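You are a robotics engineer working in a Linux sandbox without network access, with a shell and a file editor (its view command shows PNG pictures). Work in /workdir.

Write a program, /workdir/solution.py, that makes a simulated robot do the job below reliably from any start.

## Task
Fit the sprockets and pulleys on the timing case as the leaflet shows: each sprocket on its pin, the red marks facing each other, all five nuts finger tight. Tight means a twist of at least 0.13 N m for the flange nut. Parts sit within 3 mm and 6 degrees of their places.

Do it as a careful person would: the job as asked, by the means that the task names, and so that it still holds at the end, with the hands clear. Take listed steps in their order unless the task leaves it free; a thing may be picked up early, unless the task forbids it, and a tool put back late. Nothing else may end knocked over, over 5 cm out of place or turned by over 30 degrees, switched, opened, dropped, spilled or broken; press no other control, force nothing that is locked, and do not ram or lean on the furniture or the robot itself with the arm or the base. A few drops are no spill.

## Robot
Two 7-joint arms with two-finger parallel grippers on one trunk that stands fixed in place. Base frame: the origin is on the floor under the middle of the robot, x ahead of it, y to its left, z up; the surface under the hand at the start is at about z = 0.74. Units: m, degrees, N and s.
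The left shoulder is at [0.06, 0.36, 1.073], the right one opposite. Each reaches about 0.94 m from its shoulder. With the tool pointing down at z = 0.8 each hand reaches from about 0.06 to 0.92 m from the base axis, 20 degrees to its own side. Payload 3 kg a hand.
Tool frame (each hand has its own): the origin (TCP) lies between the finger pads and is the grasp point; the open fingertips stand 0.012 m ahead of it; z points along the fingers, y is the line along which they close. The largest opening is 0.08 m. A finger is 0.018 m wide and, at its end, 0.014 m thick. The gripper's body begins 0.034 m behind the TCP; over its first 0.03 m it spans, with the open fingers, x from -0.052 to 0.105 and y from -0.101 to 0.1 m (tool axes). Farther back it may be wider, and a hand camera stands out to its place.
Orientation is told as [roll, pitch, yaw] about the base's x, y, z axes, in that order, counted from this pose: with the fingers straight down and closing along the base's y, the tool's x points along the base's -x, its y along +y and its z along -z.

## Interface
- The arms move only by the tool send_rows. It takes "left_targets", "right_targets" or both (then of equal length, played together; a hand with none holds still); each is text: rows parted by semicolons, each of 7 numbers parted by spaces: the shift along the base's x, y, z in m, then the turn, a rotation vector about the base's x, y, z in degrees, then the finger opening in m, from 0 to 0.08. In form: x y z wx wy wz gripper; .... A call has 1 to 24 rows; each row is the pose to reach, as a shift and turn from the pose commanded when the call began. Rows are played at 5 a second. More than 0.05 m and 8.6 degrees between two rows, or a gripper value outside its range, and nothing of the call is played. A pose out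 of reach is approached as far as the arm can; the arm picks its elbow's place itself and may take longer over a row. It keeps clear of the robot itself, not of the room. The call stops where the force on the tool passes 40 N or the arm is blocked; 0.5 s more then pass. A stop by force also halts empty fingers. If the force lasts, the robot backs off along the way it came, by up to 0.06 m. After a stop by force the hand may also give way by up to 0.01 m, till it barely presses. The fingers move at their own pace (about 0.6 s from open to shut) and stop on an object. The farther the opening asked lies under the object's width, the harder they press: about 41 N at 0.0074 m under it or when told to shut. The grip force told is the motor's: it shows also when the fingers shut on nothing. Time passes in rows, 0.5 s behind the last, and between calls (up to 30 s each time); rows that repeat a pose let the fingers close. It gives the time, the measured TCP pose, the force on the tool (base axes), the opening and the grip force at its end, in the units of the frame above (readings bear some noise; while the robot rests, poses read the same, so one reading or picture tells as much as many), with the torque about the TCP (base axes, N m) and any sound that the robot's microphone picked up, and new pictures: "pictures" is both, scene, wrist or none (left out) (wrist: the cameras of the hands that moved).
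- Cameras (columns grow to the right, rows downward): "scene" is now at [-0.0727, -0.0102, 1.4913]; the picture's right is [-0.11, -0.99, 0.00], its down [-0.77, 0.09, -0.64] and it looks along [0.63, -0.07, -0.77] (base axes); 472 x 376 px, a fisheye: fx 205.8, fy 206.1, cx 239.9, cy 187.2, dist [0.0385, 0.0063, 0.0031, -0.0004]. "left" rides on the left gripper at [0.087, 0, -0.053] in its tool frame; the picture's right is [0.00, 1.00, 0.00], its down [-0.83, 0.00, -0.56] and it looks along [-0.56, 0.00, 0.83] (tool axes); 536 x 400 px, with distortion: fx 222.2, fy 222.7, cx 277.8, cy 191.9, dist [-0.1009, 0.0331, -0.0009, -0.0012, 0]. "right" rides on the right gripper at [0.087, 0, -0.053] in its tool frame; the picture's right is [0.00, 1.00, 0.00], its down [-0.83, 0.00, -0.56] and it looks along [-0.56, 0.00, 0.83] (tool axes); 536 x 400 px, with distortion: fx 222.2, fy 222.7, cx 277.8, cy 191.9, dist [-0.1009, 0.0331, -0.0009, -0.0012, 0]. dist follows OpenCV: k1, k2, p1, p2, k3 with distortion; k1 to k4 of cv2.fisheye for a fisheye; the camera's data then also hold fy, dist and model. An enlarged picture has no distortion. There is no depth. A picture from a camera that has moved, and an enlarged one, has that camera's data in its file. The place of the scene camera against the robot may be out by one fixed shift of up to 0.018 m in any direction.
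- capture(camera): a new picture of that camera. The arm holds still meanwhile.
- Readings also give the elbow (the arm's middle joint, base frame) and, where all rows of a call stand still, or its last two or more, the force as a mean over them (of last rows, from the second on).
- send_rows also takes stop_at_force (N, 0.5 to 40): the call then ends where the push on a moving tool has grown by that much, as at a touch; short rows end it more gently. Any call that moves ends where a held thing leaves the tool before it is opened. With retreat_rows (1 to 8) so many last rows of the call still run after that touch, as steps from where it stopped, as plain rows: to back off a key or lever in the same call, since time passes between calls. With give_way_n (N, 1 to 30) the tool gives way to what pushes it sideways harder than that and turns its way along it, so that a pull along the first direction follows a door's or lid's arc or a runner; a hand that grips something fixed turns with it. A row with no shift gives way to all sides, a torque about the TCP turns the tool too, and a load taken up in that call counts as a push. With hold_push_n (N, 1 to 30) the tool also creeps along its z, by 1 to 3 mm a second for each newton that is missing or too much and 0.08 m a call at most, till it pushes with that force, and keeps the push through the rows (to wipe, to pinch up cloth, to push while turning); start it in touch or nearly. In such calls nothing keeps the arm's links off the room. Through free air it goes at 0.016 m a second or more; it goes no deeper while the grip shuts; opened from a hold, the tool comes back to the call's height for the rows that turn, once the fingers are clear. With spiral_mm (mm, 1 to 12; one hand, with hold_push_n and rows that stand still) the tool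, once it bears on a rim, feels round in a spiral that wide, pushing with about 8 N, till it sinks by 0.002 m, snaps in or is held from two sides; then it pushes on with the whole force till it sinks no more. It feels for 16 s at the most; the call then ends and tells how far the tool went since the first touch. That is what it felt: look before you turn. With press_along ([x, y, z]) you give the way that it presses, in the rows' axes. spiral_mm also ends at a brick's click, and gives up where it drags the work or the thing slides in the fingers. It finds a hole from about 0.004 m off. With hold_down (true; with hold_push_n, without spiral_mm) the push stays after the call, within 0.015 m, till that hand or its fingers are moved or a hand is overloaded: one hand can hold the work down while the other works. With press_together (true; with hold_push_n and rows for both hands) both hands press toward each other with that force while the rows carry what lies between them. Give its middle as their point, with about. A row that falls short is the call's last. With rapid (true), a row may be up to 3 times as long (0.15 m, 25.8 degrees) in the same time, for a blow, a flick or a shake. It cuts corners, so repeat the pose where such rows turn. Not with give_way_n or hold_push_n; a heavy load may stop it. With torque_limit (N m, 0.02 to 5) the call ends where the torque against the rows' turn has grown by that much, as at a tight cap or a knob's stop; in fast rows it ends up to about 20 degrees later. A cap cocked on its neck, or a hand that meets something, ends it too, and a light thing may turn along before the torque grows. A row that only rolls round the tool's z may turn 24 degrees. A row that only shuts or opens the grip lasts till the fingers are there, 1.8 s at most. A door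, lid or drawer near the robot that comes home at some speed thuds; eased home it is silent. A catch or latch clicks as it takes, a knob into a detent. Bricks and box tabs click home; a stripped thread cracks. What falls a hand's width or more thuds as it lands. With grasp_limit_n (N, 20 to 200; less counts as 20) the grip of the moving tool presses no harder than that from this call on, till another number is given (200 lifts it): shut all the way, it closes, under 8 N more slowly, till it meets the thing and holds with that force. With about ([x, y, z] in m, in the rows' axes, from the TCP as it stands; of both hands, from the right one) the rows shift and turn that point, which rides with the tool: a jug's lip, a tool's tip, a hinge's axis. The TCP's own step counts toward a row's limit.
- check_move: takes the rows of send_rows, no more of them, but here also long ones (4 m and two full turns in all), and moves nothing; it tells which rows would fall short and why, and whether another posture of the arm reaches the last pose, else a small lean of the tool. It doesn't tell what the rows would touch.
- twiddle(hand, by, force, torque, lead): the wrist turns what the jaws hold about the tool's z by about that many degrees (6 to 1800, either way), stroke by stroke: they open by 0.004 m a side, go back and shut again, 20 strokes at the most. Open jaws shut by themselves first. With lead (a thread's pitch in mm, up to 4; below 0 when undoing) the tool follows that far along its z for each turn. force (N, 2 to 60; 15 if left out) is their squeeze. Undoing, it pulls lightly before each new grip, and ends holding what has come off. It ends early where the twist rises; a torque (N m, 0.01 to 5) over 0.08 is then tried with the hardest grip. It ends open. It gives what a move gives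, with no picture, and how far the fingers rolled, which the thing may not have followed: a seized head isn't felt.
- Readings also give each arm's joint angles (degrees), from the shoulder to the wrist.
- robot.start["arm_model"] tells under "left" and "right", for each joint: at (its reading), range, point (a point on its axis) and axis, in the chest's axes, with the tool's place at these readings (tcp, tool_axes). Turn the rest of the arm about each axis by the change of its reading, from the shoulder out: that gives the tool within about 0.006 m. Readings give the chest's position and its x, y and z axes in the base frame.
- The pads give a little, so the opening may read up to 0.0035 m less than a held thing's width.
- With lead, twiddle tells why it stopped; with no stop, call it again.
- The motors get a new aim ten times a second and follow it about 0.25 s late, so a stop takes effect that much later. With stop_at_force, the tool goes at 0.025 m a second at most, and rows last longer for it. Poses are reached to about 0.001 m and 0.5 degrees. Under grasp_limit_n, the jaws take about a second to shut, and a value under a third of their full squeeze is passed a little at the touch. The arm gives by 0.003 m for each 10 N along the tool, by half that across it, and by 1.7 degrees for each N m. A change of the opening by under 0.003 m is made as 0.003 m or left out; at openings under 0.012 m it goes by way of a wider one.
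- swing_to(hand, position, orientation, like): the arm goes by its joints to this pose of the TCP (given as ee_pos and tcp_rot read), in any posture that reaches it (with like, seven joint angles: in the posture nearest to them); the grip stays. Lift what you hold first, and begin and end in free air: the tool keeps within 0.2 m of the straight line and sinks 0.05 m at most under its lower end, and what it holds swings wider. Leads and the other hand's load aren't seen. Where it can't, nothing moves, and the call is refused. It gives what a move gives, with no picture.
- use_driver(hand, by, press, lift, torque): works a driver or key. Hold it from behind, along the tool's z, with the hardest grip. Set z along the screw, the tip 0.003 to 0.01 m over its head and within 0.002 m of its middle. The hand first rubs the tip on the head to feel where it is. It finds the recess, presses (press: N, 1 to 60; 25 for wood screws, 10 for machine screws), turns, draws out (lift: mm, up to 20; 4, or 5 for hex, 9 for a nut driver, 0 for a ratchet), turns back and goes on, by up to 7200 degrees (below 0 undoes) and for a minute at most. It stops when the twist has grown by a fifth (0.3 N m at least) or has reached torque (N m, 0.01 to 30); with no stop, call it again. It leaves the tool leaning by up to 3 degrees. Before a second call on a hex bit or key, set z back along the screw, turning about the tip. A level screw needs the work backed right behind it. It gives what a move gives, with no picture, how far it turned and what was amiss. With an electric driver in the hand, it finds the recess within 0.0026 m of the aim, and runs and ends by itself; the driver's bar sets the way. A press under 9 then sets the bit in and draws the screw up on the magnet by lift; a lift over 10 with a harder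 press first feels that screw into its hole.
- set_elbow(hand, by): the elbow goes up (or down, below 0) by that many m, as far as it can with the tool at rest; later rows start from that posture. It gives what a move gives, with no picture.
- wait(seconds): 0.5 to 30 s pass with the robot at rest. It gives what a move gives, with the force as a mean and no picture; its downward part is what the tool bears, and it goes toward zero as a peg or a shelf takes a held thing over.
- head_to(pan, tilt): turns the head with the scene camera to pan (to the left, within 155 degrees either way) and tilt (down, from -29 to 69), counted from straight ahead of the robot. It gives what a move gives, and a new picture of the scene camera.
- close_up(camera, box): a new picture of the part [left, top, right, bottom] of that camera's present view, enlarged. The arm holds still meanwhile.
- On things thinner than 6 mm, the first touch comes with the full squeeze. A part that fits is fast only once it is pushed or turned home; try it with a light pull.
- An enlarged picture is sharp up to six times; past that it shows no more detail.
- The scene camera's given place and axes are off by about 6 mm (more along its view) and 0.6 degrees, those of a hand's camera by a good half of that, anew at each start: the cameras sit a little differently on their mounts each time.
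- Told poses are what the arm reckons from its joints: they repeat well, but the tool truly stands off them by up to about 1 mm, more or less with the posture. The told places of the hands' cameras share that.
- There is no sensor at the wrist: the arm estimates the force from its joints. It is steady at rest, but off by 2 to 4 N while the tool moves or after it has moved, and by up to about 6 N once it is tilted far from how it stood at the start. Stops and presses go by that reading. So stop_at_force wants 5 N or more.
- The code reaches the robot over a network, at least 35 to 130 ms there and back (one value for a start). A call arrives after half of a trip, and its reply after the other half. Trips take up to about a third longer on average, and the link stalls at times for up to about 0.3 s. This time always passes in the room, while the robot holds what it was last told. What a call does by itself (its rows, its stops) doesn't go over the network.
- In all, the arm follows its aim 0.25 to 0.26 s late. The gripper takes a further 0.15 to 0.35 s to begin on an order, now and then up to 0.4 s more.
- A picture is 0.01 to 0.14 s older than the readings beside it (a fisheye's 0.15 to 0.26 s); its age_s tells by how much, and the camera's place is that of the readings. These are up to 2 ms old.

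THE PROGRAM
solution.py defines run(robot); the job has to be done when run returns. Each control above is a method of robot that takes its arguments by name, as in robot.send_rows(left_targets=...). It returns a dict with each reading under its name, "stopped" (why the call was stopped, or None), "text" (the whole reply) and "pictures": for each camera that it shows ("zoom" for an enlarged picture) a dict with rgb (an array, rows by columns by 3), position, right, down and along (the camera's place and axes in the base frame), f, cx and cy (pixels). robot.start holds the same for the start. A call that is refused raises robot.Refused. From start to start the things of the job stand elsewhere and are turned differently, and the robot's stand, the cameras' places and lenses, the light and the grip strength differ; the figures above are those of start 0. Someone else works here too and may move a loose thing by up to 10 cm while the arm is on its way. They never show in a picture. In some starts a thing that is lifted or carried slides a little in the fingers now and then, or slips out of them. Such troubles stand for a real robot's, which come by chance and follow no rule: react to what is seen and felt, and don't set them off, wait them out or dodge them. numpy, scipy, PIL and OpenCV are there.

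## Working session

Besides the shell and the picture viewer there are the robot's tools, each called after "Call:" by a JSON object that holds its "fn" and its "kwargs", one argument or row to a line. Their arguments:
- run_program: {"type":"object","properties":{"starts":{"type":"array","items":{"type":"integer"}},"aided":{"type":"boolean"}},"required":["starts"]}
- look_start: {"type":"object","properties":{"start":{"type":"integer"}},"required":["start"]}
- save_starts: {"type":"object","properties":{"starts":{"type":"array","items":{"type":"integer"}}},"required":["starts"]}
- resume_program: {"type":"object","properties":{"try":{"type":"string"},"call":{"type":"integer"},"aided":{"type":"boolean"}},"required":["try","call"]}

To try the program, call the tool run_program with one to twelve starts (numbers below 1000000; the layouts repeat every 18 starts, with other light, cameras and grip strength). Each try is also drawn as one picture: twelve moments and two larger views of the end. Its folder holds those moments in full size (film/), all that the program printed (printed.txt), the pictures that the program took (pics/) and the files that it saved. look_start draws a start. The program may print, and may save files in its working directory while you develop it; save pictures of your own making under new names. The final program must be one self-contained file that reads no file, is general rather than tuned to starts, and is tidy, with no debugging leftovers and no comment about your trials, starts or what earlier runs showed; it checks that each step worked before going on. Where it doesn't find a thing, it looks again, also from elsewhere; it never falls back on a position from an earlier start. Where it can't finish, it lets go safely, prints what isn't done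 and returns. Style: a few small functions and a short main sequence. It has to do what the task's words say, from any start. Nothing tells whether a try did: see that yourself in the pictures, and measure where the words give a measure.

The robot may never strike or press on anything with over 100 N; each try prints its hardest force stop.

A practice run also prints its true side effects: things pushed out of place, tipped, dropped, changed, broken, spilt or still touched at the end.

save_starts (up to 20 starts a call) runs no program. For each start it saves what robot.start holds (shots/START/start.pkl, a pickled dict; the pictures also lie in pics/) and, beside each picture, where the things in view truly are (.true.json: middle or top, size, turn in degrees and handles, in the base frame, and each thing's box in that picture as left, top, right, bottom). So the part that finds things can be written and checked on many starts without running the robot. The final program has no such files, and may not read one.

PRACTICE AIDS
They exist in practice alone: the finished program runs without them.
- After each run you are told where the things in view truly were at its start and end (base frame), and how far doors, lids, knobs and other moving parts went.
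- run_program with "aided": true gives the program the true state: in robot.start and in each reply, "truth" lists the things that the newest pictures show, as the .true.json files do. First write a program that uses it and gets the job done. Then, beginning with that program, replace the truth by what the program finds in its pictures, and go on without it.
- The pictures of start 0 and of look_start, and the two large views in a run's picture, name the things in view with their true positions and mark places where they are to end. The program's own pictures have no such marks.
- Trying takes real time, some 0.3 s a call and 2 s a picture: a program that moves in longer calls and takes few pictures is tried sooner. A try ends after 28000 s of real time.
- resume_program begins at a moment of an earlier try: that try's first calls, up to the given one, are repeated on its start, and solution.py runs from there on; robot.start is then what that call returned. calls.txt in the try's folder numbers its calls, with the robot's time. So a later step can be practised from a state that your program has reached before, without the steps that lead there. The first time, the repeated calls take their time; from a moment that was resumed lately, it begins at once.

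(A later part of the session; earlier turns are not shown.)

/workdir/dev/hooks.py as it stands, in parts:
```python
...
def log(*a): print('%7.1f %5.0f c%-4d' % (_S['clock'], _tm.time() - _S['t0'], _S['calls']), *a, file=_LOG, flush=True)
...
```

```bash
cd /workdir/dev; cat tw.py; python3 tw.py 028 | cut -c1-260 | head -120; grep -il "crack" ../runs/028_start*/log.txt
```

```text
import re,sys,glob
for f in sorted(sum((glob.glob('/workdir/runs/%s_start*/log.txt'%r) for r in sys.argv[1:]),[])):
    print('==',f.split('/')[3]); out=''; inn=False; prev=None
    for l in open(f):
        if ' twid ' in l:
            m=re.search(r"rolled: ([\d.]+)', 'strokes: (\d+)",l); z=re.findall(r'\[([^\]]*)\]',l)[0].split()[2]
            st='T' if 'twist at' in l else 'F40' if '40 N' in l else '?' if 'STOP' in l else ''
            out+=' [%s/%s%s z%s]'%(m[1][:-2],m[2],st,z); inn=True
        elif inn and ' send ' in l:
            g=re.search(r'T (\S+) g([\d.]+)',l); ser.append((float(g[1]),float(g[2])))
        elif 'RESISTS' in l:
            out+=' g:'+','.join('%.1f'%g for t,g in ser[:7])+('..' if len(ser)>7 else '')+' T:'+','.join('%d'%(100*t) for t,g in ser[:7])+' '+l.split()[-1][0]; inn=False
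        elif 'ATTEMPT flange' in l or 'does not come tight' in l and 'attempt' in l: print(out); out=''
        if ' twid ' in l: ser=[]
== 028_start14
 [720/5 z826.5] g:26.6,18.5,18.3,16.5,16.5,16.5,16.5.. T:-1,1,1,-2,-3,0,17 F [720/5 z824.5] g:27.3,18.3,17.8,16.3,16.3,16.3,16.3.. T:1,-2,0,11,-4,-6,-5 F [713/8 z822.8] g:16.3,16.7,17.2,17.8 T:11,14,33,15 T
 [720/6 z825.4] g:16.5,16.5,16.5,16.5,16.5,16.5,16.5.. T:9,7,-2,-3,15,10,11 F [720/5 z821.6] g:26.6,18.5,16.5,16.5,16.5,16.5,16.5.. T:8,17,4,18,17,-1,24 F [586/6T z818.3] g:16.5,17.2,17.6,18.0,18.5 T:23,43,33,24,22 T
 [720/6 z819.1] g:16.5,16.5,16.5,16.5,16.5,16.5,16.5.. T:15,9,5,6,1,7,14 F [720/5 z816.2] g:26.6,18.7,18.5,18.5,18.5,18.5,18.3.. T:15,17,25,11,6,15,16 F [653/8T z813.1] g:16.5,17.2,17.6,18.3 T:38,34,24,25 T
 [720/6 z816.6] g:16.5,16.5,16.5,16.5,16.5,16.5,16.5.. T:24,11,10,4,10,14,-2 F [720/5 z813.5] g:26.6,18.5,18.3,16.5,16.5,16.5,16.5.. T:8,-2,23,13,0,10,23 F [598/7T z811.1] g:26.6,18.5,17.8,17.4,16.5,16.9,17.4.. T:15,7,14,1,1,35,38 T
 [720/6 z816.5] g:16.5,16.5,16.5,16.5,16.5,16.5,16.5.. T:12,22,13,31,0,32,4 F [720/5 z813.2] g:26.6,18.5,18.5,18.5,18.5,18.5,18.0.. T:22,14,12,-8,10,-5,12 F [720/7 z810.6] g:26.8,17.6,18.3,18.5,18.7,18.9,18.7.. T:17,11,28,14,30,24,16 T
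== 028_start20
 [720/5 z828.9] g:26.1,18.2,18.2,18.2,18.2,18.2,18.2.. T:-24,-15,0,-10,-4,-3,-13 F [720/5 z826.1] g:29.0,18.2,18.2,18.2,18.2,18.2,18.2.. T:-9,-8,-21,-9,-6,-10,-11 F [606/6T z824.9] g:16.2,16.2,16.8,17.2 T:-6,34,18,15 T
 [720/5 z827.3] g:26.4,18.5,18.5,18.5,18.5,18.5,18.5.. T:-13,-12,-8,-6,-1,-14,-9 F [720/5 z824.3] g:29.4,18.5,18.5,18.5,18.5,18.5,18.5.. T:-9,-7,-5,1,-18,-16,0 F [595/6T z821.1] g:16.5,16.8,17.2,17.5,18.2 T:-6,24,18,17,18 T
 [720/6 z820.] g:16.5,16.5,16.5,16.5,16.5,16.5,16.5.. T:3,0,-13,-21,-15,-14,-7 F [720/5 z816.2] g:26.4,18.5,18.5,18.5,18.5,18.5,18.5.. T:-25,-17,-4,-8,-6,-5,1 F [553/5T z813.4] g:29.4,18.5,18.2,17.5,17.2,16.5,16.5.. T:7,-3,-16,-12,-5,9,23 T
 [720/6 z816.6] g:16.5,16.5,16.5,16.5,16.5,16.5,16.5.. T:5,-16,-2,-13,-5,-12,4 F [720/5 z814.1] g:26.4,18.5,18.5,18.5,18.5,18.5,18.5.. T:0,-2,-7,5,-1,-1,-10 F [532/5T z812.2] g:29.4,18.2,17.8,17.2,16.8,16.5,17.2.. T:-11,-12,-11,-26,-35,25,20 T
 [720/6 z816.6] g:16.5,16.5,16.5,16.5,16.5,16.5,16.5.. T:10,-14,1,-5,-11,2,4 F [720/5 z813.1] g:26.4,18.5,18.5,18.5,18.5,18.5,18.5.. T:0,-4,3,-3,-1,-24,3 F [642/8T z810.5] g:16.5,17.2,17.5,18.2 T:11,17,15,34 T
== 028_start23
 [720/6 z826.1] g:16.4,16.4,16.4,16.4,16.4,16.4,16.4.. T:18,10,17,18,15,13,14 F [720/5 z823.] g:26.1,18.3,18.3,18.3,18.3,18.3,18.3.. T:18,18,17,10,16,14,18 F [584/6T z820.5] g:16.4,16.4,16.4,16.4,16.8,17.5 T:12,56,68,83,62,48 T
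 [1/2T z822.3] g:16.4,16.8,17.2,17.9 T:32,54,49,54 T
 [720/5 z826.4] g:26.5,18.3,18.3,18.3,18.3,18.3,18.3.. T:2,9,11,-1,7,-1,8 F [720/5 z821.9] g:29.3,18.3,18.3,18.3,18.3,18.3,18.3.. T:9,12,3,12,0,7,-2 F [595/6T z819.3] g:16.4,16.4,16.4,16.4,16.8,17.5 T:10,37,46,52,37,40 T
 [720/6 z821.6] g:16.4,16.4,16.4,16.4,16.4,16.4,16.4.. T:7,3,-1,-1,1,7,9 F [720/5 z819.5] g:26.9,17.9,17.9,17.9,17.9,17.9,17.9.. T:13,10,12,13,20,26,26 F [552/5T z818.] g:28.9,17.9,17.5,17.2,16.8,16.0,16.0.. T:15,15,15,-1,-38,4,22 T
 [720/6 z816.7] g:16.4,16.4,16.4,16.4,16.4,16.4,16.4.. T:6,9,12,26,16,19,19 F [720/5 z814.2] g:26.5,18.3,18.3,18.3,18.3,18.3,18.3.. T:-3,-4,-1,-3,-2,-11,-16 F [542/5T z813.2] g:29.3,17.9,17.5,16.8,16.4,16.0,16.8.. T:-2,-4,-2,-16,-10,41,42 T
 [720/6 z814.9] g:16.4,16.4,16.4,16.4,16.4,16.4,16.4.. T:-1,7,0,4,11,18,14 F [720/5 z812.5] g:26.1,18.3,18.3,18.3,18.3,18.3,18.3.. T:4,6,8,13,15,6,9 F [532/5T z810.5] g:29.3,18.3,17.9,17.2,16.4,16.4,16.8.. T:1,0,-6,-4,-13,47,44 T
== 028_start24
 [720/6 z826.3] g:16.3,16.3,16.3,16.3,16.3,16.3,16.3.. T:0,0,-3,1,-7,-14,-14 F [720/5 z823.9] g:26.2,18.4,18.4,18.4,18.4,18.4,18.4.. T:2,-7,-13,-11,-5,-4,-14 F [584/6T z822.9] g:16.1,16.1,16.3,16.8,17.3 T:-10,41,54,38,28 T
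 [720/5 z827.1] g:26.2,18.4,18.4,18.4,18.4,18.4,18.4.. T:19,5,-17,9,-2,-17,-3 F [720/5 z825.3] g:29.2,18.2,18.2,18.2,18.2,18.2,18.2.. T:16,17,0,-7,-6,14,-2 F [606/6T z824.] g:16.1,16.1,16.1,16.6,16.8,17.3 T:-23,48,31,53,33,36 T
 [720/6 z820.2] g:16.3,16.3,16.3,16.3,16.3,16.3,16.3.. T:-1,-6,-2,1,-3,5,4 F [720/5 z817.5] g:26.5,18.4,18.4,18.4,18.4,18.4,18.4.. T:-3,-3,1,2,-12,-1,3 F [552/5T z815.] g:29.4,18.4,17.9,17.5,17.0,16.3,16.3.. T:-3,-10,-14,-14,-23,-16,27 T
 [720/5 z817.5] g:26.2,18.4,18.4,18.4,18.4,18.4,18.4.. T:11,9,4,-5,17,17,0 F [720/5 z814.5] g:29.2,18.4,18.4,18.4,18.4,18.4,18.4.. T:13,13,14,15,2,13,16 F [583/6T z812.7] g:16.6,17.0,17.3,17.7,17.9,18.2 T:16,71,52,50,31,24 T
 [720/6 z816.7] g:16.3,16.3,16.3,16.3,16.3,16.3,16.3.. T:-9,-5,-2,-9,-10,-10,-13 F [720/5 z814.9] g:26.2,18.4,18.4,18.4,18.4,18.4,18.4.. T:-6,-7,-11,-11,-9,-1,-10 F [583/6T z814.2] g:16.1,16.6,17.3,17.7 T:3,35,40,42 T
== 028_start29
 [720/6 z826.8] g:16.5,16.5,16.5,16.5,16.5,16.5,16.5.. T:7,5,-3,-4,0,-1,1 F [720/6 z824.5] g:16.2,16.2,16.2,16.2,16.2,16.2,16.2.. T:-5,-5,-8,-15,-4,-5,-6 F [554/6T z822.7] g:16.2,16.5,16.8,17.5 T:-9,23,28,18 T
 [516/6 z827.4] g:16.5,16.5,16.5,16.5,16.5,16.5,16.5.. T:9,2,8,7,3,4,10 F [570/7 z824.8] g:16.5,16.5,16.5,16.5,16.5,16.5,16.5.. T:8,5,4,5,-1,0,4 F [604/5 z822.1] g:16.5,16.5,16.5,16.5,16.5,16.5,16.5.. T:1,9,0,1,5,11,-7 F [231/4T z821.9] g:16.2,16.5,17.2,17.5 T
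 [720/6 z819.3] g:16.5,16.5,16.5,16.5,16.5,16.5,16.5.. T:12,5,11,9,11,-4,2 F [720/5 z816.3] g:26.4,18.5,18.5,18.5,18.5,18.5,18.5.. T:10,5,0,11,0,11,14 F [552/5T z813.5] g:29.4,18.5,18.2,17.8,17.2,16.5,16.5.. T:2,12,5,-6,-21,13,44 T
 [530/7 z816.3] g:16.5,16.5,16.5,16.5,16.5,16.5,16.5.. T:8,-2,4,-1,5,-3,-4 F [720/5 z813.] g:26.4,18.5,18.5,18.5,18.5,18.5,18.5.. T:4,5,9,14,10,10,-2 F [667/5 z810.8] g:16.5,16.5,16.5,16.5,16.5,16.5,16.5.. T:3,2,-11,5,10,2,1 F [31/2T z810.4] g:16.5,17.2,17.5,1
 [720/6 z818.3] g:16.5,16.5,16.5,16.5,16.5,16.5,16.5.. T:5,3,1,11,12,6,-1 F [720/6 z816.1] g:16.2,16.2,16.2,16.2,16.2,16.2,16.2.. T:-2,1,-3,-9,-7,2,12 F [554/6T z813.4] g:16.5,17.2,17.5,18.2 T:13,28,19,27 T
== 028_start30
 [720/6 z824.1] g:18.7,18.7,18.7,18.7,18.7,18.7,18.7.. T:9,10,8,9,7,5,3 F [720/5 z821.4] g:30.7,18.7,18.7,18.7,18.7,18.5,18.5.. T:1,3,-6,-8,-8,1,-1 F [522/5T z818.6] g:29.5,18.7,18.2,17.5,17.0,16.6,17.0.. T:4,-2,4,-9,-11,16,30 T
 [720/6 z826.6] g:16.6,16.6,16.6,16.6,16.6,16.6,16.6.. T:9,-3,4,9,11,10,13 F [720/5 z824.1] g:26.6,18.7,18.7,18.7,18.7,18.7,18.7.. T:-1,2,9,1,-1,0,1 F [594/6T z820.8] g:16.8,17.3,17.8,18.2,18.7 T:8,36,13,17,12 T
 [720/6 z819.5] g:16.6,16.6,16.6,16.6,16.6,16.6,16.6.. T:6,2,-4,5,13,5,4 F [720/5 z815.7] g:26.6,18.7,18.7,18.7,18.7,18.7,18.5.. T:5,4,11,11,10,0,6 F [663/7 z813.7] g:26.9,18.7,18.5,18.0,17.3,16.8,16.8.. T:2,-2,6,0,-5,-5,33 T
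 [720/6 z817.1] g:16.6,16.6,16.6,16.6,16.6,16.6,16.6.. T:-1,-7,-2,-5,-3,5,8 F [720/5 z813.6] g:26.6,18.7,18.7,18.7,18.7,18.7,18.7.. T:-13,-10,-7,1,-3,3,-6 F [660/7 z813.7] g:30.2,18.5,18.7,18.7,18.5,18.2,18.0.. T:-1,3,10,1,-10,-5,1 T
 [720/6 z815.1] g:16.6,16.6,16.6,16.6,16.6,16.6,16.6.. T:13,-3,2,-7,-2,-3,-3 F [720/5 z812.9] g:26.6,18.7,18.7,18.7,18.7,18.7,18.7.. T:8,8,-4,0,4,12,12 F [720/5 z810.5] g:27.6,16.6,16.8,17.3,18.0 T:4,-1,25,12,13 T
== 028_start33
 [720/5 z826.5] g:26.4,18.3,18.3,18.3,18.3,18.3,18.3.. T:-4,-3,-15,-16,-10,-4,-10 F [720/5 z825.1] g:29.1,18.1,18.1,18.1,18.1,18.1,18.1.. T:-4,-4,5,11,15,12,-1 F [599/6T z823.6] g:16.0,16.1,16.3,16.5,17.0,17.4 T:-8,27,26,24,23,5 T
 [720/6 z825.1] g:16.4,16.4,16.4,16.4,16.4,16.4,16.4.. T:-7,-3,-7,3,-10,-3,-5 F [720/5 z821.3] g:26.4,18.3,18.3,18.3,18.3,18.3,18.3.. T:5,1,-19,-19,-8,-4,-6 F [594/6T z818.7] g:16.4,16.5,16.8,17.2,17.7 T:-24,51,48,38,23 T
 [720/6 z819.4] g:16.4,16.4,16.4,16.4,16.4,16.4,16.4.. T:-6,3,-2,-2,-9,-3,-5 F [720/5 z816.] g:26.4,18.3,18.3,18.3,18.3,18.3,18.3.. T:-3,2,-8,7,-6,-7,-3 F [594/6T z813.3] g:16.4,16.4,16.5,16.8,17.2,17.7 T:-2,28,42,35,21,27 T
 [720/6 z815.8] g:16.4,16.4,16.4,16.4,16.4,16.4,16.4.. T:5,1,4,9,1,-5,4 F [720/5 z813.] g:26.4,18.3,18.3,18.3,18.3,18.3,18.3.. T:-1,4,-5,-7,0,-1,-4 F [542/5T z811.9] g:29.5,18.2,17.7,17.0,16.4,16.6,17.2.. T:-5,-7,-3,-33,2,37,31 T
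 [720/6 z817.6] g:16.4,16.4,16.4,16.4,16.4,16.4,16.4.. T:-12,-4,-7,-4,-11,1,-5 F [720/5 z814.5] g:26.4,18.3,18.3,18.3,18.3,18.3,18.3.. T:-2,-1,-3,-18,-6,-10,-11 F [583/6T z813.9] g:16.3,16.6,17.3,17.7 T:1,34,27,33 T
== 028_start34
 [720/5 z828.1] g:27.2,18.0,18.0,18.0,18.0,18.0,18.0.. T:6,9,13,25,17,3,4 F [720/5 z826.2] g:26.0,18.0,18.0,18.0,18.0,18.0,18.0.. T:13,11,2,19,13,17,7 F [599/6T z825.3] g:16.0,16.2,16.4,16.6,17.2 T:15,43,40,47,40 T
 [720/6 z825.8] g:16.4,16.4,16.4,16.4,16.4,16.4,16.4.. T:16,1,5,-1,-3,0,3 F [720/5 z823.7] g:26.4,18.4,18.4,18.4,18.4,18.4,18.4.. T:12,11,7,11,11,15,4 F [574/6T z822.7] g:16.0,16.4,16.6,17.0,17.6 T:13,54,52,24,41 T
 [720/6 z820.8] g:16.4,16.4,16.4,16.4,16.4,16.4,16.4.. T:7,7,14,15,11,-2,-4 F [720/5 z818.8] g:26.4,18.4,18.4,18.4,18.4,18.4,18.4.. T:6,7,8,12,7,15,20 F [594/6T z817.7] g:16.0,16.2,16.4,16.4,16.8,17.4 T:8,43,49,36,28,25 T
 [720/6 z818.1] g:16.4,16.4,16.4,16.4,16.4,16.4,16.4.. T:9,12,10,18,22,31,20 F [720/5 z816.4] g:27.2,18.0,18.0,18.0,18.0,18.0,18.0.. T:15,16,27,27,19,20,11 F [542/5T z814.9] g:29.2,17.8,17.2,16.6,16.2,16.4,16.8.. T:13,5,-3,-9,-22,47,49 T
 [720/6 z818.1] g:16.4,16.4,16.4,16.4,16.4,16.4,16.4.. T:1,3,9,16,17,14,17 F [720/5 z816.9] g:27.2,18.0,18.0,18.0,18.0,18.0,18.0.. T:3,0,14,15,20,26,10 F [573/6T z814.2] g:16.4,16.6,17.2,17.6 T:9,28,21,32 T
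== 028_start8
 [720/6 z825.1] g:16.4,16.4,16.4,16.4,16.4,16.4,16.4.. T:-20,-22,-16,-8,-7,-8,-10 F [720/5 z822.4] g:26.4,18.4,18.4,18.4,16.4,16.4,16.4.. T:-4,-5,-6,-7,0,-7,-1 F [594/6T z820.5] g:16.4,17.0,17.4,17.8,18.4 T:-8,12,7,14,13 T
 [720/6 z827.5] g:16.4,16.4,16.4,16.4,16.4,16.4,16.4.. T:-18,-16,-4,-8,-7,-4,-6 F [720/5 z825.5] g:27.2,18.4,18.4,18.4,18.4,18.2,18.2.. T:-9,-11,-12,-17,-11,0,5 F [552/5T z822.4] g:29.2,18.2,17.8,17.2,16.6,16.2,16.6.. T:-12,-11,-17,-27,-24,4,22 T
 [720/6 z819.3] g:16.4,16.4,16.4,16.4,16.4,16.4,16.4.. T:-6,-12,-9,-6,-9,-18,-17 F [720/5 z817.3] g:26.4,18.4,18.4,18.4,18.4,18.4,18.4.. T:-9,-5,-3,-1,-3,-11,-12 F [552/5T z814.8] g:26.4,18.6,18.2,17.6,17.0,16.4,16.8.. T:-7,-11,-14,-14,-17,7,18 T
 [720/6 z815.9] g:16.4,16.4,16.4,16.4,16.4,16.4,16.4.. T:-8,-13,-15,-16,-13,-9,-13 F [720/5 z813.6] g:26.4,18.4,18.2,16.6,16.4,16.4,16.4.. T:-16,-18,-5,-1,-2,-2,-6 F [600/7T z811.8] g:26.8,18.2,17.6,17.0,16.4,16.8,17.2.. T:-6,-8,-11,-20,0,24,23 T
 [720/6 z816.4] g:16.4,16.4,16.4,16.4,16.4,16.4,16.4.. T:-10,-9,-11,-11,-4,-16,-4 F [720/5 z812.7] g:26.4,18.4,18.4,18.4,18.4,18.4,18.4.. T:-15,-18,-13,-10,-16,-20,-16 F [600/7T z810.] g:26.6,18.4,17.8,17.4,16.6,16.6,17.2.. T:-9,-10,-19,-17,-25,20,15 T
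```

View /workdir/runs/028_start29/film.png

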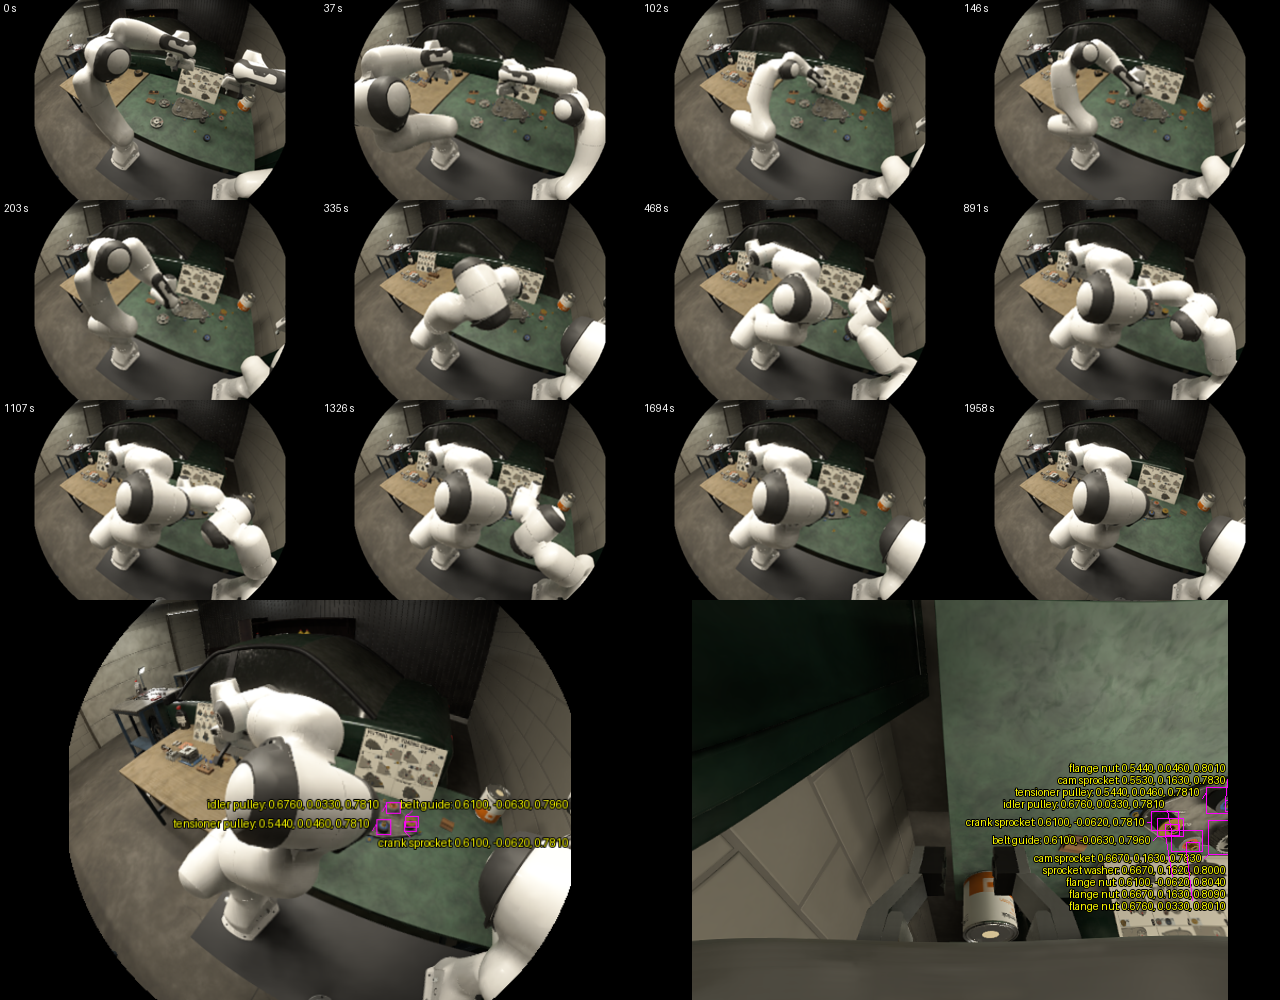

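```bash
cd /workdir/dev; grep -h "truth flange" ../runs/028_start29/log.txt | grep "\[553\.\|\[55[0-9]\. *16" | tail -3; echo; grep -n "IS_HOME\|seen" ../runs/028_start23/log.txt | tail -32 | cut -c1-220; echo; for s in 8 14 20 23 24 29 30 33 34; do echo -n "$s: "; grep -h "IS_HOME" ../runs/028_start$s/log.txt | tail -6 | sed -E 's/.*IS_HOME (True|False) \[ *(\S+) +(\S+) +(\S+) .*/\1:\4/' | tr '\n' ' '; echo; done; grep -h " twid " ../runs/028_start*/log.txt | grep -o "STOP.*\['" | sed 's/[0-9.]\+/N/g' | sort | uniq -c;  grep -h " twid " ../runs/028_start*/log.txt | grep -o "twist at [0-9.]*" | sort | uniq -c
```

```text
 1069.5  1369 c425        truth flange nut [553. 163. 810.] 77.0 tilt 0
 1105.5  1413 c426        truth flange nut [553. 163. 809.] -176.0 tilt 0
 1109.0  1419 c429        truth flange nut [553. 163. 809.] -177.0 tilt 0

219:  277.6   380 c157    seen v038 crank 0 [ 546.07 -198.79  738.66  218.5     0.  ] d [4.09 2.45 0.  ] share 0.72 {'0@735': 0.72}
252:  308.2   424 c177    seen v040 crank 0 [ 611.12 -159.47  767.88  -87.56    0.  ] d [ 0.03  0.28 -0.79] share 0.62 {'0@765': 0.62, '0@770': 0.16, '0@775': 0.18, '0@780': 0.19, '0@785': 0.29, '0@790': 0.31, '0@795': 0
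254:  308.2   424 c177  IS_HOME True [-1.07  0.83  1.22  1.93  0.  ]
256:  312.9   428 c179    seen v041 belt  0 [ 710.44 -420.75  752.66    0.47    0.  ] d [ 0.3  -0.25  0.  ] share 0.69 {'0@750': 0.69, '0@735': 0.31}
280:  357.5   475 c205    seen v050 belt  0 [ 709.92 -421.43  752.66    0.      0.  ] d [0.7  0.88 0.  ] share 0.70 {'0@750': 0.7, '0@735': 0.28}
309:  406.5   528 c234    seen v059 belt  0 [ 707.7  -421.2   752.66    0.      0.  ] d [1.52 1.89 0.  ] share 0.67 {'0@750': 0.67, '0@735': 0.25}
335:  429.0   556 c250    seen v061 belt  0 [ 610.71 -160.24  794.43    0.71    0.  ] d [-1.47  0.06  1.77] share 0.77 {'0@790': 0.77, '0@795': 0.64, '0@800': 0.13}
337:  429.0   556 c250  IS_HOME True [-1.47  0.06  1.77  0.19  0.  ]
339:  431.9   559 c252    seen v062 tensi 0 [ 684.05 -194.13  738.66    3.66    0.  ] d [-0.81  1.8   0.  ] share 0.60 {'0@735': 0.6}
363:  455.6   586 c266    seen v064 tensi 0 [544.72 -52.22 769.36   0.52   0.  ] d [-0.5   0.68 -2.3 ] share 0.87 {'0@765': 0.87, '0@770': 0.87, '0@775': 0.25, '0@780': 0.19, '0@785': 0.15, '0@790': 0.15, '0@795': 0.08, 
365:  455.6   586 c266  IS_HOME True [-0.5   0.68  2.7   0.    0.  ]
367:  459.1   589 c268    seen v065 idler 0 [ 675.21 -281.36  738.66    0.07    0.  ] d [2.17 0.38 0.  ] share 0.61 {'0@735': 0.61}
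393:  484.7   618 c285    seen v067 idler 0 [676.75 -64.73 769.22   0.52   0.  ] d [-0.58 -0.02 -2.44] share 0.81 {'0@765': 0.77, '0@770': 0.81, '0@775': 0.22, '0@780': 0.18, '0@785': 0.13, '0@790': 0.18, '0@795': 0.11, 
395:  484.7   618 c285  IS_HOME True [-0.58 -0.02  2.56  0.    0.  ]
397:  488.4   623 c287    seen v068 flang 0 [ 455.32 -121.08  738.66   49.94    0.  ] d [1.87 0.4  0.  ] share 0.64 {'0@735': 0.64, '106@735': 0.46, '180@735': 0.52}
512:  713.9   923 c348    seen v070 flang 0 [667.6   65.   805.77  31.75   0.  ] d [ 0.44 -0.2  -0.89] share 0.71 {'0@800': 0.34, '0@805': 0.71, '0@810': 0.24}
514:  713.9   923 c348  IS_HOME False [ 0.44 -0.2   4.11 31.23  0.  ]
530:  739.5   961 c361    seen v071 flang 0 [667.45  64.92 805.51  37.36   0.  ] d [ 0.28 -0.29 -1.15] share 0.74 {'0@800': 0.37, '0@805': 0.74, '0@810': 0.27}
532:  739.5   961 c361  IS_HOME True [ 0.28 -0.29  3.85 36.84  0.  ]
536:  749.3   972 c365    seen v072 flang 0 [ 808.91 -234.61  738.66    6.57    0.  ] d [2.3  1.78 0.  ] share 0.69 {'0@735': 0.69, '106@735': 0.35, '180@735': 0.33}
560:  782.9  1011 c380    seen v073 flang 0 [ 406.84 -121.37  741.06   40.75    0.  ] d [-0.27  0.3   0.  ] share 0.55 {'0@740': 0.55, '106@740': 0.35, '180@740': 0.26}
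676: 1004.9  1323 c441    seen v075 flang 0 [552.45  63.89 804.54  32.13   0.  ] d [0.09 0.58 0.49] share 0.66 {'0@800': 0.66, '0@805': 0.23, '0@810': 0.22}
678: 1004.9  1323 c441  IS_HOME True [ 0.09  0.58  0.49 31.89  0.  ]
681: 1013.1  1331 c444    seen v076 flang 0 [ 806.46 -334.32  738.66    6.63    0.  ] d [-0.16 -2.45  0.  ] share 0.67 {'0@735': 0.67, '106@735': 0.42, '180@735': 0.3}
798: 1239.6  1570 c510    seen v078 flang 0 [ 611.78 -160.82  796.12   24.13    0.  ] d [-0.41 -0.52 -0.54] share 0.71 {'0@795': 0.71, '0@800': 0.32, '0@805': 0.12}
800: 1239.6  1570 c510  IS_HOME True [-0.41 -0.52 -0.54 23.61  0.  ]
802: 1243.0  1573 c512    seen v079 flang 0 [ 416.77 -372.02  738.66   37.17    0.  ] d [-0.   -2.26  0.  ] share 0.73 {'0@735': 0.73, '106@735': 0.44, '180@735': 0.48}
916: 1464.8  1824 c576    seen v081 flang 0 [544.52 -52.71 793.68  -1.69   0.  ] d [-0.7   0.19  1.02] share 0.74 {'0@790': 0.74, '0@795': 0.23, '0@800': 0.18}
918: 1464.8  1824 c576  IS_HOME True [-0.7   0.19  1.02 -2.21  0.  ]
920: 1469.0  1828 c578    seen v082 flang 0 [ 620.96 -506.04  738.66   53.38    0.  ] d [ 3.64 -2.57  0.  ] share 0.67 {'0@735': 0.67, '106@735': 0.37, '180@735': 0.31}
1035: 1695.9  2086 c643    seen v084 flang 0 [677.28 -65.83 791.95  51.12   0.  ] d [-0.05 -1.12 -0.71] share 0.65 {'0@790': 0.65, '0@795': 0.26, '0@800': 0.12}
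1037: 1695.9  2086 c643  IS_HOME True [-0.05 -1.12 -0.71 50.6   0.  ]

8: True:0.72 True:1.06 True:0.69 True:-0.66 True:2.02 True:1.33 
14: True:0.42 True:1.19 True:0.9 True:1.44 True:0.62 True:0.89 
20: True:-0.22 True:0.74 True:0.81 True:0.89 True:1.25 True:0.44 
23: False:4.11 True:3.85 True:0.49 True:-0.54 True:1.02 True:-0.71 
24: True:1.72 True:2.17 True:0.76 True:2.49 True:2.49 True:2.22 
29: True:-2.35 True:0.92 True:-2.34 True:-2.71 True:-0.08 True:0.61 
30: True:-0.06 True:0.5 True:0.66 True:1.48 True:1.65 True:0.84 
33: True:0.04 True:1.33 True:0.76 True:0.11 True:1.54 True:0.49 
34: True:0.83 True:0.47 True:1.06 True:-0.27 True:0.18 True:1.21 
     41 STOP the twist at the wrist rose to the torque asked for ['
     41 twist at 
```

```bash
cd /workdir/dev; cat ov.py; python3 ov.py 3 0.6 028:23:70,71,75,64,67,78; grep -h "align v00\|align v01" ../runs/028_start23/log.txt | head -4 | cut -c1-250
```

```text
import sys,cv2,numpy as np
# usage: ov.py cols scale run_start:n ...
cols=int(sys.argv[1]); sc=float(sys.argv[2]); ims=[]
for a in sys.argv[3:]:
    r,s,ns=a.split(':')
    for n in ns.split(','):
        im=cv2.imread('/workdir/runs/%s_start%s/o%03d.jpg'%(r,s,int(n))); im=cv2.resize(im,(int(1072*sc),int(800*sc)),interpolation=cv2.INTER_AREA)
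        cv2.putText(im,s+':'+n,(5,25),0,0.8,(0,255,255),2); ims.append(im)
while len(ims)%cols: ims.append(ims[0]*0)
cv2.imwrite('/workdir/pics/t.png',np.vstack([np.hstack(ims[i:i+cols]) for i in range(0,len(ims),cols)]))
   50.8    61 c33     align v008 place 12 [610.16  64.69 738.66   0.52   0.     3.49   0.67  -4.59   0.18   0.01   0.01] d [-0.35  1.94 -1.34 -0.48  0.  ] share 0.84
   75.2    87 c46     align v014 place 12 [609.36  63.55 741.06   0.24   0.    -1.48   1.36  -1.94   0.06   0.08   0.02] d [-1.15  0.79  1.06 -0.76  0.  ] share 0.83
```

View /workdir/pics/t.png

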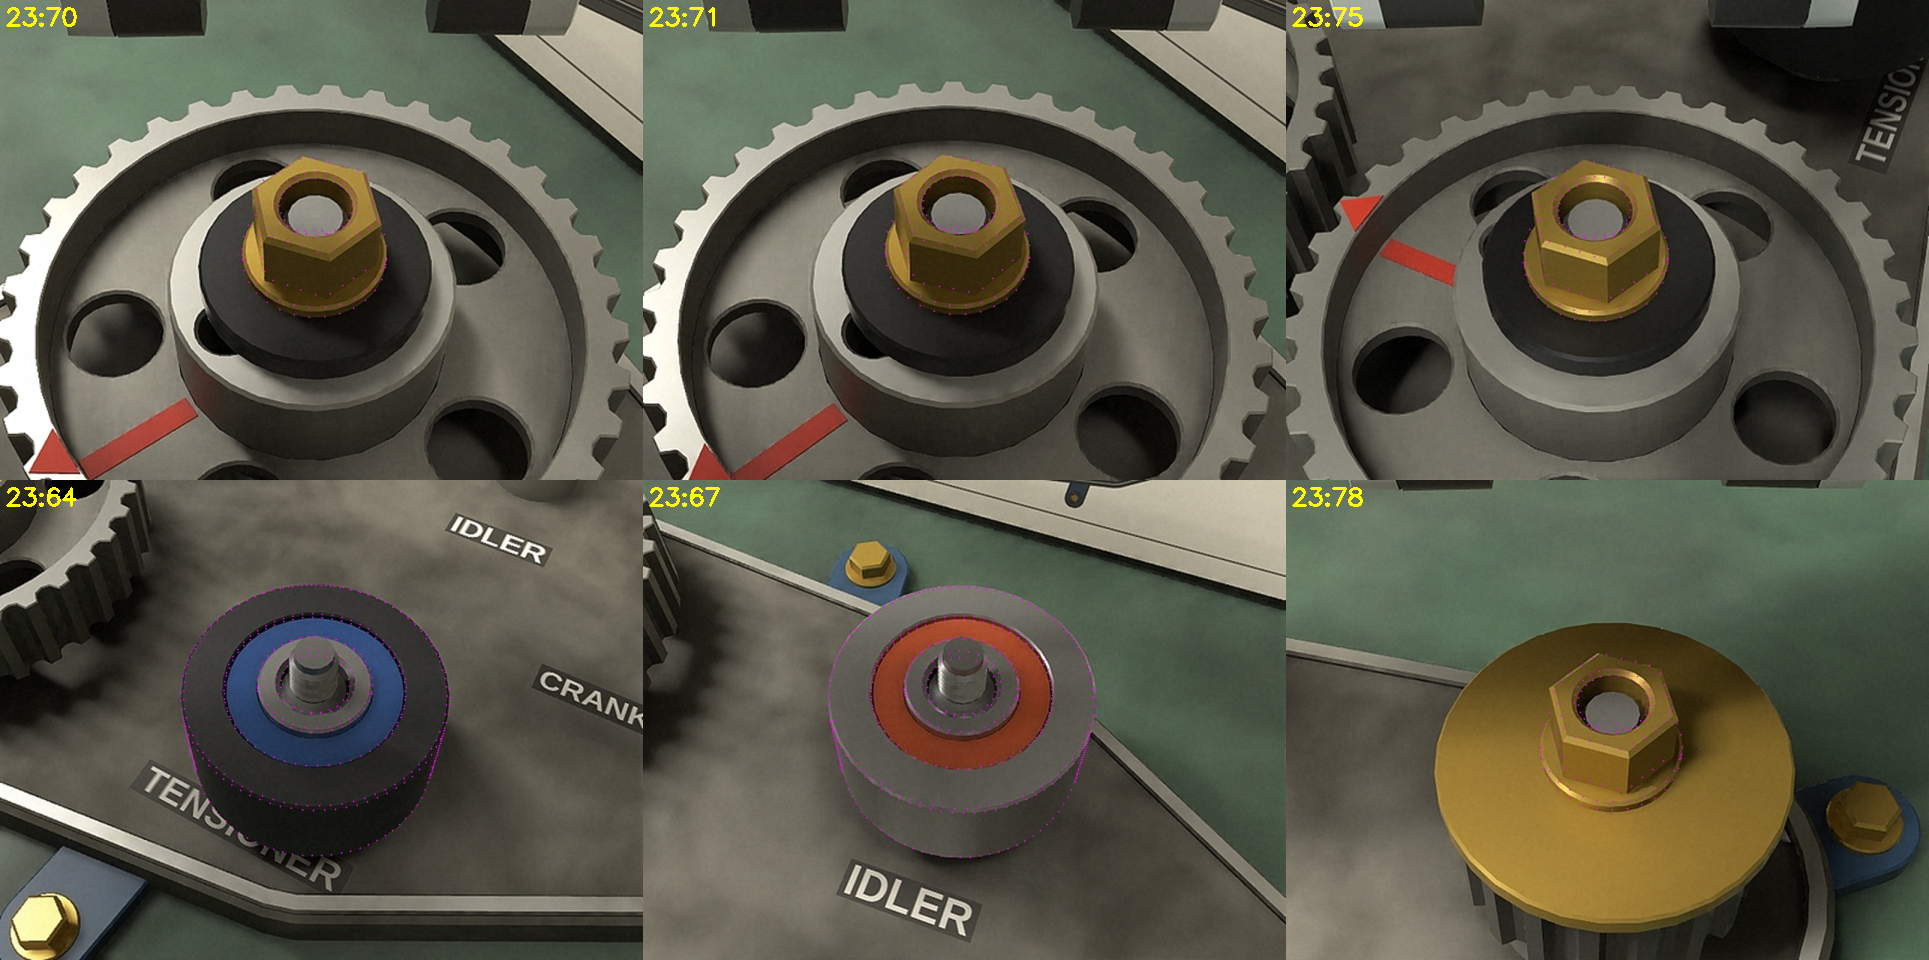

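```bash
cd /workdir/dev; python3 - <<'E'
import glob,re,collections,numpy as np
d=collections.defaultdict(list)
for f in sorted(glob.glob('/workdir/runs/02[0-8]_start*/log.txt')):
    kind=None
    for l in open(f):
        m=re.search(r' seen \S+ (\S+)',l)
        if m: kind=m[1]
        m=re.search(r'IS_HOME (True|False) \[([^\]]*)\]',l)
        if m:
            v=np.array(m[2].split(),float); d[kind].append((v[2],(v[3]+180)%360-180,f.split('/')[3]))
for k,v in d.items():
    z=np.array([a[0] for a in v]); print(k,len(z),'z pct',np.percentile(z,[0,1,5,50,95,99,100]).round(1),[(round(a[0],1),a[2]) for a in v if abs(a[0])>3.2])
    if k in('cam','crank'): y=np.array([a[1] for a in v]); print('   yaw',np.percentile(y,[0,1,5,50,95,99,100]).round(1),[(round(a[1],1),a[2]) for a in v if abs(a[1])>4])
E
```

```text
drive 84 z pct [-0.9 -0.9 -0.1  0.6  1.2  1.3  1.6] []
cam 83 z pct [-1.1 -1.  -1.  -0.4  2.8  2.9  3.2] [(np.float64(3.2), '023_start23')]
   yaw [-3.8 -3.4 -3.1  0.5  3.4  5.3 10.7] [(np.float64(4.1), '023_start23'), (np.float64(10.7), '028_start24')]
sproc 71 z pct [-0.5 -0.5 -0.3  0.2  0.7  3.4  7.3] [(np.float64(7.3), '025_start31')]
crank 42 z pct [-2.5 -2.5 -2.5  0.   2.3  3.9  4.5] [(np.float64(4.5), '026_start23')]
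   yaw [-41.7 -41.5 -39.9   0.4   2.7   3.    3. ] [(np.float64(-39.9), '023_start21'), (np.float64(-41.2), '023_start21'), (np.float64(-39.9), '023_start21'), (np.float64(-37.5), '023_start21'), (np.float64(-37.6), '023_start21'), (np.float64(-39.2), '023_start21'), (np.float64(-41.7), '023_start21'), (np.float64(-8.3), '026_start23')]
belt 34 z pct [-3.  -2.1 -0.2  0.2  1.4  1.8  1.8] []
tensi 33 z pct [-2.8 -2.  -0.1  0.5  2.2  2.7  2.7] []
idler 33 z pct [-2.4 -1.7 -0.3  0.4  2.2  2.6  2.6] []
flang 160 z pct [-2.7 -1.9 -0.5  1.1 10.3 10.8 10.9] [(np.float64(9.4), '020_start1'), (np.float64(9.1), '020_start1'), (np.float64(9.3), '020_start1'), (np.float64(9.6), '020_start1'), (np.float64(9.5), '020_start10'), (np.float64(9.6), '020_start10'), (np.float64(9.3), '020_start10'), (np.float64(10.2), '020_start10'), (np.float64(9.6), '020_start11'), (np.float64(9.3), '020_start11'), (np.float64(9.2), '020_start11'), (np.float64(10.5), '020_start11'), (np.float64(9.6), '020_start2'), (np.float64(8.9), '020_start2'), (np.float64(9.2), '020_start2'), (np.float64(9.8), '020_start2'), (np.float64(9.4), '020_start6'), (np.float64(9.9), '020_start6'), (np.float64(8.9), '020_start6'), (np.float64(9.1), '020_start6'), (np.float64(9.4), '025_start26'), (np.float64(9.6), '025_start26'), (np.float64(10.2), '025_start32'), (np.float64(10.2), '025_start32'), (np.float64(9.9), '025_start32'), (np.float64(10.6), '025_start32'), (np.float64(10.3), '025_start32'), (np.float64(3.4), '026_start23'), (np.float64(9.8), '027_start19'), (np.float64(9.8), '027_start19'), (np.float64(9.6), '027_start19'), (np.float64(9.6), '027_start19'), (np.float64(9.8), '027_start20'), (np.float64(9.6), '027_start20'), (np.float64(10.6), '027_start20'), (np.float64(10.4), '027_start20'), (np.float64(10.0), '027_start24'),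 (np.float64(10.3), '027_start24'), (np.float64(10.7), '027_start24'), (np.float64(9.5), '027_start24'), (np.float64(9.2), '027_start28'), (np.float64(9.8), '027_start28'), (np.float64(10.9), '027_start28'), (np.float64(10.8), '027_start28'), (np.float64(9.5), '027_start28'), (np.float64(4.1), '028_start23'), (np.float64(3.8), '028_start23')]
```

```bash
cd /workdir/dev; grep -n "IS_HOME\|seen\|truth cam\|TROUBLE\|CHOOSE\|align" ../runs/028_start24/log.txt | sed -n 1,60p | grep -v "drive" | cut -c1-230; echo; grep -n "IS_HOME\|seen\|truth crank\|TROUBLE\|CHOOSE\|align" ../runs/026_start23/log.txt | grep -A8 "CHOOSE crank" | cut -c1-230
```

```text
19:   50.5    61 c32     align v008 place 12 [659.68  63.77 739.61  -0.11   0.    -0.2   -2.34   7.22   0.04   0.05  -0.16] d [-3.36  1.78 -0.39  1.89  0.  ] share 0.81
27:   74.9    89 c45     align v014 place 12 [659.17  62.55 740.45   0.07   0.     0.82  -0.32  -0.54   0.35   0.08   0.31] d [-3.87  0.56  0.45  2.07  0.  ] share 0.80
108:  244.1   330 c103    align v028 in_hand 1 [ -2.55   0.46  25.02 -50.    -1.06] d [ 0.45  0.46 -0.04  0.   -1.06] share 0.62
109:  244.1   330 c103    align v028 in_hand 1 [ -5.17   0.42  28.58 -50.     1.31] d [-2.17  0.42 -0.47  0.    1.31] share 0.45
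110:  244.1   330 c103    align v028 in_hand 1 [ -0.95   0.33  33.58 -50.    -0.88] d [ 2.05  0.33  0.53  0.   -0.88] share 0.28
123:  252.7   339 c110  IS_HOME True [-0.23 -0.23  0.8   0.95  0.  ]
141:  281.1   370 c123    align v031 in_hand 1 [-3.44 -0.3  25.76 60.    0.07] d [-0.44 -0.3  -0.13  0.    0.07] share 0.24
142:  281.1   370 c123    align v031 in_hand 1 [-2.91 -0.25 29.88 60.   -0.05] d [ 0.09 -0.25 -0.01  0.   -0.05] share 0.21
143:  281.1   370 c123    align v031 in_hand 1 [-4.39 -0.32 33.3  60.    0.35] d [-1.39 -0.32 -0.59  0.    0.35] share 0.20
162:  296.3   389 c134  IS_HOME True [ 0.17 -0.2   0.45  0.    0.  ]
166:  306.7   399 c138    seen v033 cam s 0 [710.14 240.53 740.45 268.08   0.  ] d [-0.03 -0.38  0.  ] share 0.79 {'0@740': 0.79}
168:  306.7   400 c138  CHOOSE cam sprocket->far cam lie 0 [710.14 240.53 740.45 268.08   0.  ] left (46, 6) take [   0.     0.    27.5 -210.     0. ] put [ 0.  27.5  0. ] goal [716.42  63.14 768.03 179.98   0.  ] direct True
171:  311.7   404 c140        truth cam sprocket [765. 189. 755.] -92.0 tilt 0
174:  314.8   407 c142  TROUBLE in attempt the fingers met something on the way down
191:  363.0   470 c166    seen v042 cam s 0 [764.49 188.37 740.45 267.07   0.  ] d [0.37 0.41 0.  ] share 0.82 {'0@740': 0.82}
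193:  363.0   470 c166  CHOOSE cam sprocket->far cam lie 0 [764.49 188.37 740.45 267.07   0.  ] left (46, 6) take [   0.     0.    27.5 -280.     0. ] put [ 0.  27.5  0. ] goal [716.42  63.14 768.03 179.98   0.  ] direct True
200:  372.7   478 c172        truth cam sprocket [765. 188. 755.] -92.0 tilt 0
202:  374.2   479 c173        truth cam sprocket [765. 188. 852.] -92.0 tilt 0
204:  377.6   482 c174        truth cam sprocket [716.  62. 852.] -179.0 tilt 0
205:  377.6   484 c175    align v043 in_hand 5 [  -0.06    0.29   27.11 -278.69   -0.07] d [-0.06  0.29  0.06  1.31 -0.07] share 0.79
206:  377.6   484 c175    align v043 in_hand 5 [  -0.98    0.01   30.9  -279.99    0.05] d [-0.98  0.01 -0.15  0.01  0.05] share 0.41
207:  377.6   484 c175    align v043 in_hand 5 [   0.04    0.09   35.06 -280.02   -0.08] d [ 0.04  0.09  0.   -0.02 -0.08] share 0.18
209:  379.4   486 c176        truth cam sprocket [716.  62. 832.] -178.0 tilt 0
211:  382.4   489 c177        truth cam sprocket [717.  62. 783.] -178.0 tilt 0
214:  383.4   491 c178        truth cam sprocket [717.  63. 783.] -178.0 tilt 0
219:  387.9   498 c182    seen v044 cam s 0 [716.16  62.   767.63 180.76   0.  ] d [-0.01 -0.62 -0.82] share 0.85 {'0@765': 0.85, '0@770': 0.43, '0@775': 0.43, '0@780': 0.25, '0@785': 0.25, '0@790': 0.14, '0@795': 0.13, '0@800': 0
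221:  387.9   498 c182  IS_HOME True [-0.01 -0.62 -0.82  0.69  0.  ]
223:  393.1   503 c184    seen v045 cam s 0 [507.31 146.87 740.45 213.29   0.  ] d [-2.19 -1.66  0.  ] share 0.83 {'0@740': 0.83}
225:  393.1   504 c184  CHOOSE cam sprocket->near cam lie 0 [507.31 146.87 740.45 213.29   0.  ] left (46, 6) take [   0.     0.    27.5 -380.     0. ] put [ 0.  27.5  0. ] goal [602.42  63.18 768.03 359.98   0.  ] direct True
233:  407.6   516 c191        truth cam sprocket [508. 148. 851.] -146.0 tilt 0
235:  412.2   522 c192        truth cam sprocket [602.  63. 852.] 1.0 tilt 0
237:  413.2   525 c194    align v046 in_hand 5 [   0.73    0.27   27.77 -379.74    0.31] d [ 0.73  0.27 -0.08  0.26  0.31] share 0.76
238:  413.2   525 c194    align v046 in_hand 5 [  -1.42   -0.05   31.41 -379.94   -0.02] d [-1.42 -0.05 -0.44  0.06 -0.02] share 0.34
239:  413.2   525 c194    align v046 in_hand 5 [   0.67    0.05   36.07 -380.54   -0.21] d [ 0.67  0.05  0.22 -0.54 -0.21] share 0.19
241:  414.9   527 c195        truth cam sprocket [603.  63. 832.] 1.0 tilt 0
243:  416.3   529 c196        truth cam sprocket [602.  62. 832.] 1.0 tilt 0
245:  419.5   533 c197        truth cam sprocket [603.  63. 783.] 1.0 tilt 0
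251:  424.4   542 c202    seen v047 cam s 0 [601.71  62.48 769.25  10.79   0.  ] d [-0.46  0.   -4.2 ] share 0.81 {'0@765': 0.79, '0@770': 0.81, '0@775': 0.38, '0@780': 0.25, '0@785': 0.27, '0@790': 0.19, '0@795': 0.15, '0@800': 0
253:  424.4   542 c202  IS_HOME False [-0.46  0.    0.8  10.72  0.  ]
258:  432.7   549 c206        truth cam sprocket [603.  62. 783.] 1.0 tilt 0
260:  434.2   551 c207        truth cam sprocket [603.  63. 851.] 1.0 tilt 0
262:  435.6   552 c208        truth cam sprocket [603.  62. 851.] -10.0 tilt 0
263:  435.6   553 c209    align v048 in_hand 5 [ -0.07   0.27  28.07 -29.71   0.03] d [-0.07  0.27  0.31  0.29  0.03] share 0.74
264:  435.6   553 c209    align v048 in_hand 5 [ -1.75  -0.03  31.28 -30.05  -0.34] d [-1.75 -0.03 -0.47 -0.05 -0.34] share 0.34

235:  296.0   382 c163  CHOOSE crank sprocket->crank lie 0 [ 545.86 -199.17  738.43  217.97    0.  ] right (52, 9) take [   0.    0.   24. -200.    0.] put [ 0. 24.  0.] goal [ 611.33 -160.79  767.79  270.42    0.  ] direct True
238:  299.6   384 c165        truth crank sprocket [ 503. -160.  753.] -133.0 tilt 0
242:  303.5   388 c168  TROUBLE in attempt the fingers met something on the way down
245:  305.9   390 c170        truth crank sprocket [ 503. -159.  753.] -131.0 tilt 0
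260:  349.0   443 c192    seen v047 crank 0 [ 502.85 -158.99  741.15  227.65    0.  ] d [ 0.79 -0.73  0.  ] share 0.79 {'0@740': 0.79}
264:  357.6   454 c195    seen v048 crank 0 [ 504.89 -157.26  738.43  227.47    0.  ] d [2.04 1.73 0.  ] share 0.77 {'0@735': 0.77}
266:  357.6   454 c195  CHOOSE crank sprocket->crank lie 0 [ 504.89 -157.26  738.43  227.47    0.  ] right (52, 9) take [   0.    0.   24. -220.    0.] put [ 0. 24.  0.] goal [ 611.33 -160.79  767.79  270.42    0.  ] direct True
273:  367.4   463 c201        truth crank sprocket [ 503. -158.  856.] -131.0 tilt 0
275:  369.6   466 c202        truth crank sprocket [ 611. -162.  855.] -89.0 tilt 0
276:  369.6   467 c203    align v049 in_hand 3 [  -0.71   -0.31   23.74 -218.8     0.5 ] d [-0.71 -0.31 -0.32  1.2   0.5 ] share 0.73
277:  369.6   467 c203    align v049 in_hand 3 [   0.33    0.01   28.14 -219.53    0.18] d [0.33 0.01 0.07 0.47 0.18] share 0.16
278:  369.6   467 c203    align v049 in_hand 3 [  -0.19   -0.05   32.11 -220.41   -0.22] d [-0.19 -0.05  0.04 -0.41 -0.22] share 0.23
280:  371.4   470 c204        truth crank sprocket [ 611. -163.  824.] -87.0 tilt 0
282:  373.9   474 c205        truth crank sprocket [ 610. -162.  787.] -87.0 tilt 0
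284:  381.5   486 c206        truth crank sprocket [ 610. -162.  781.] -89.0 tilt 0
```

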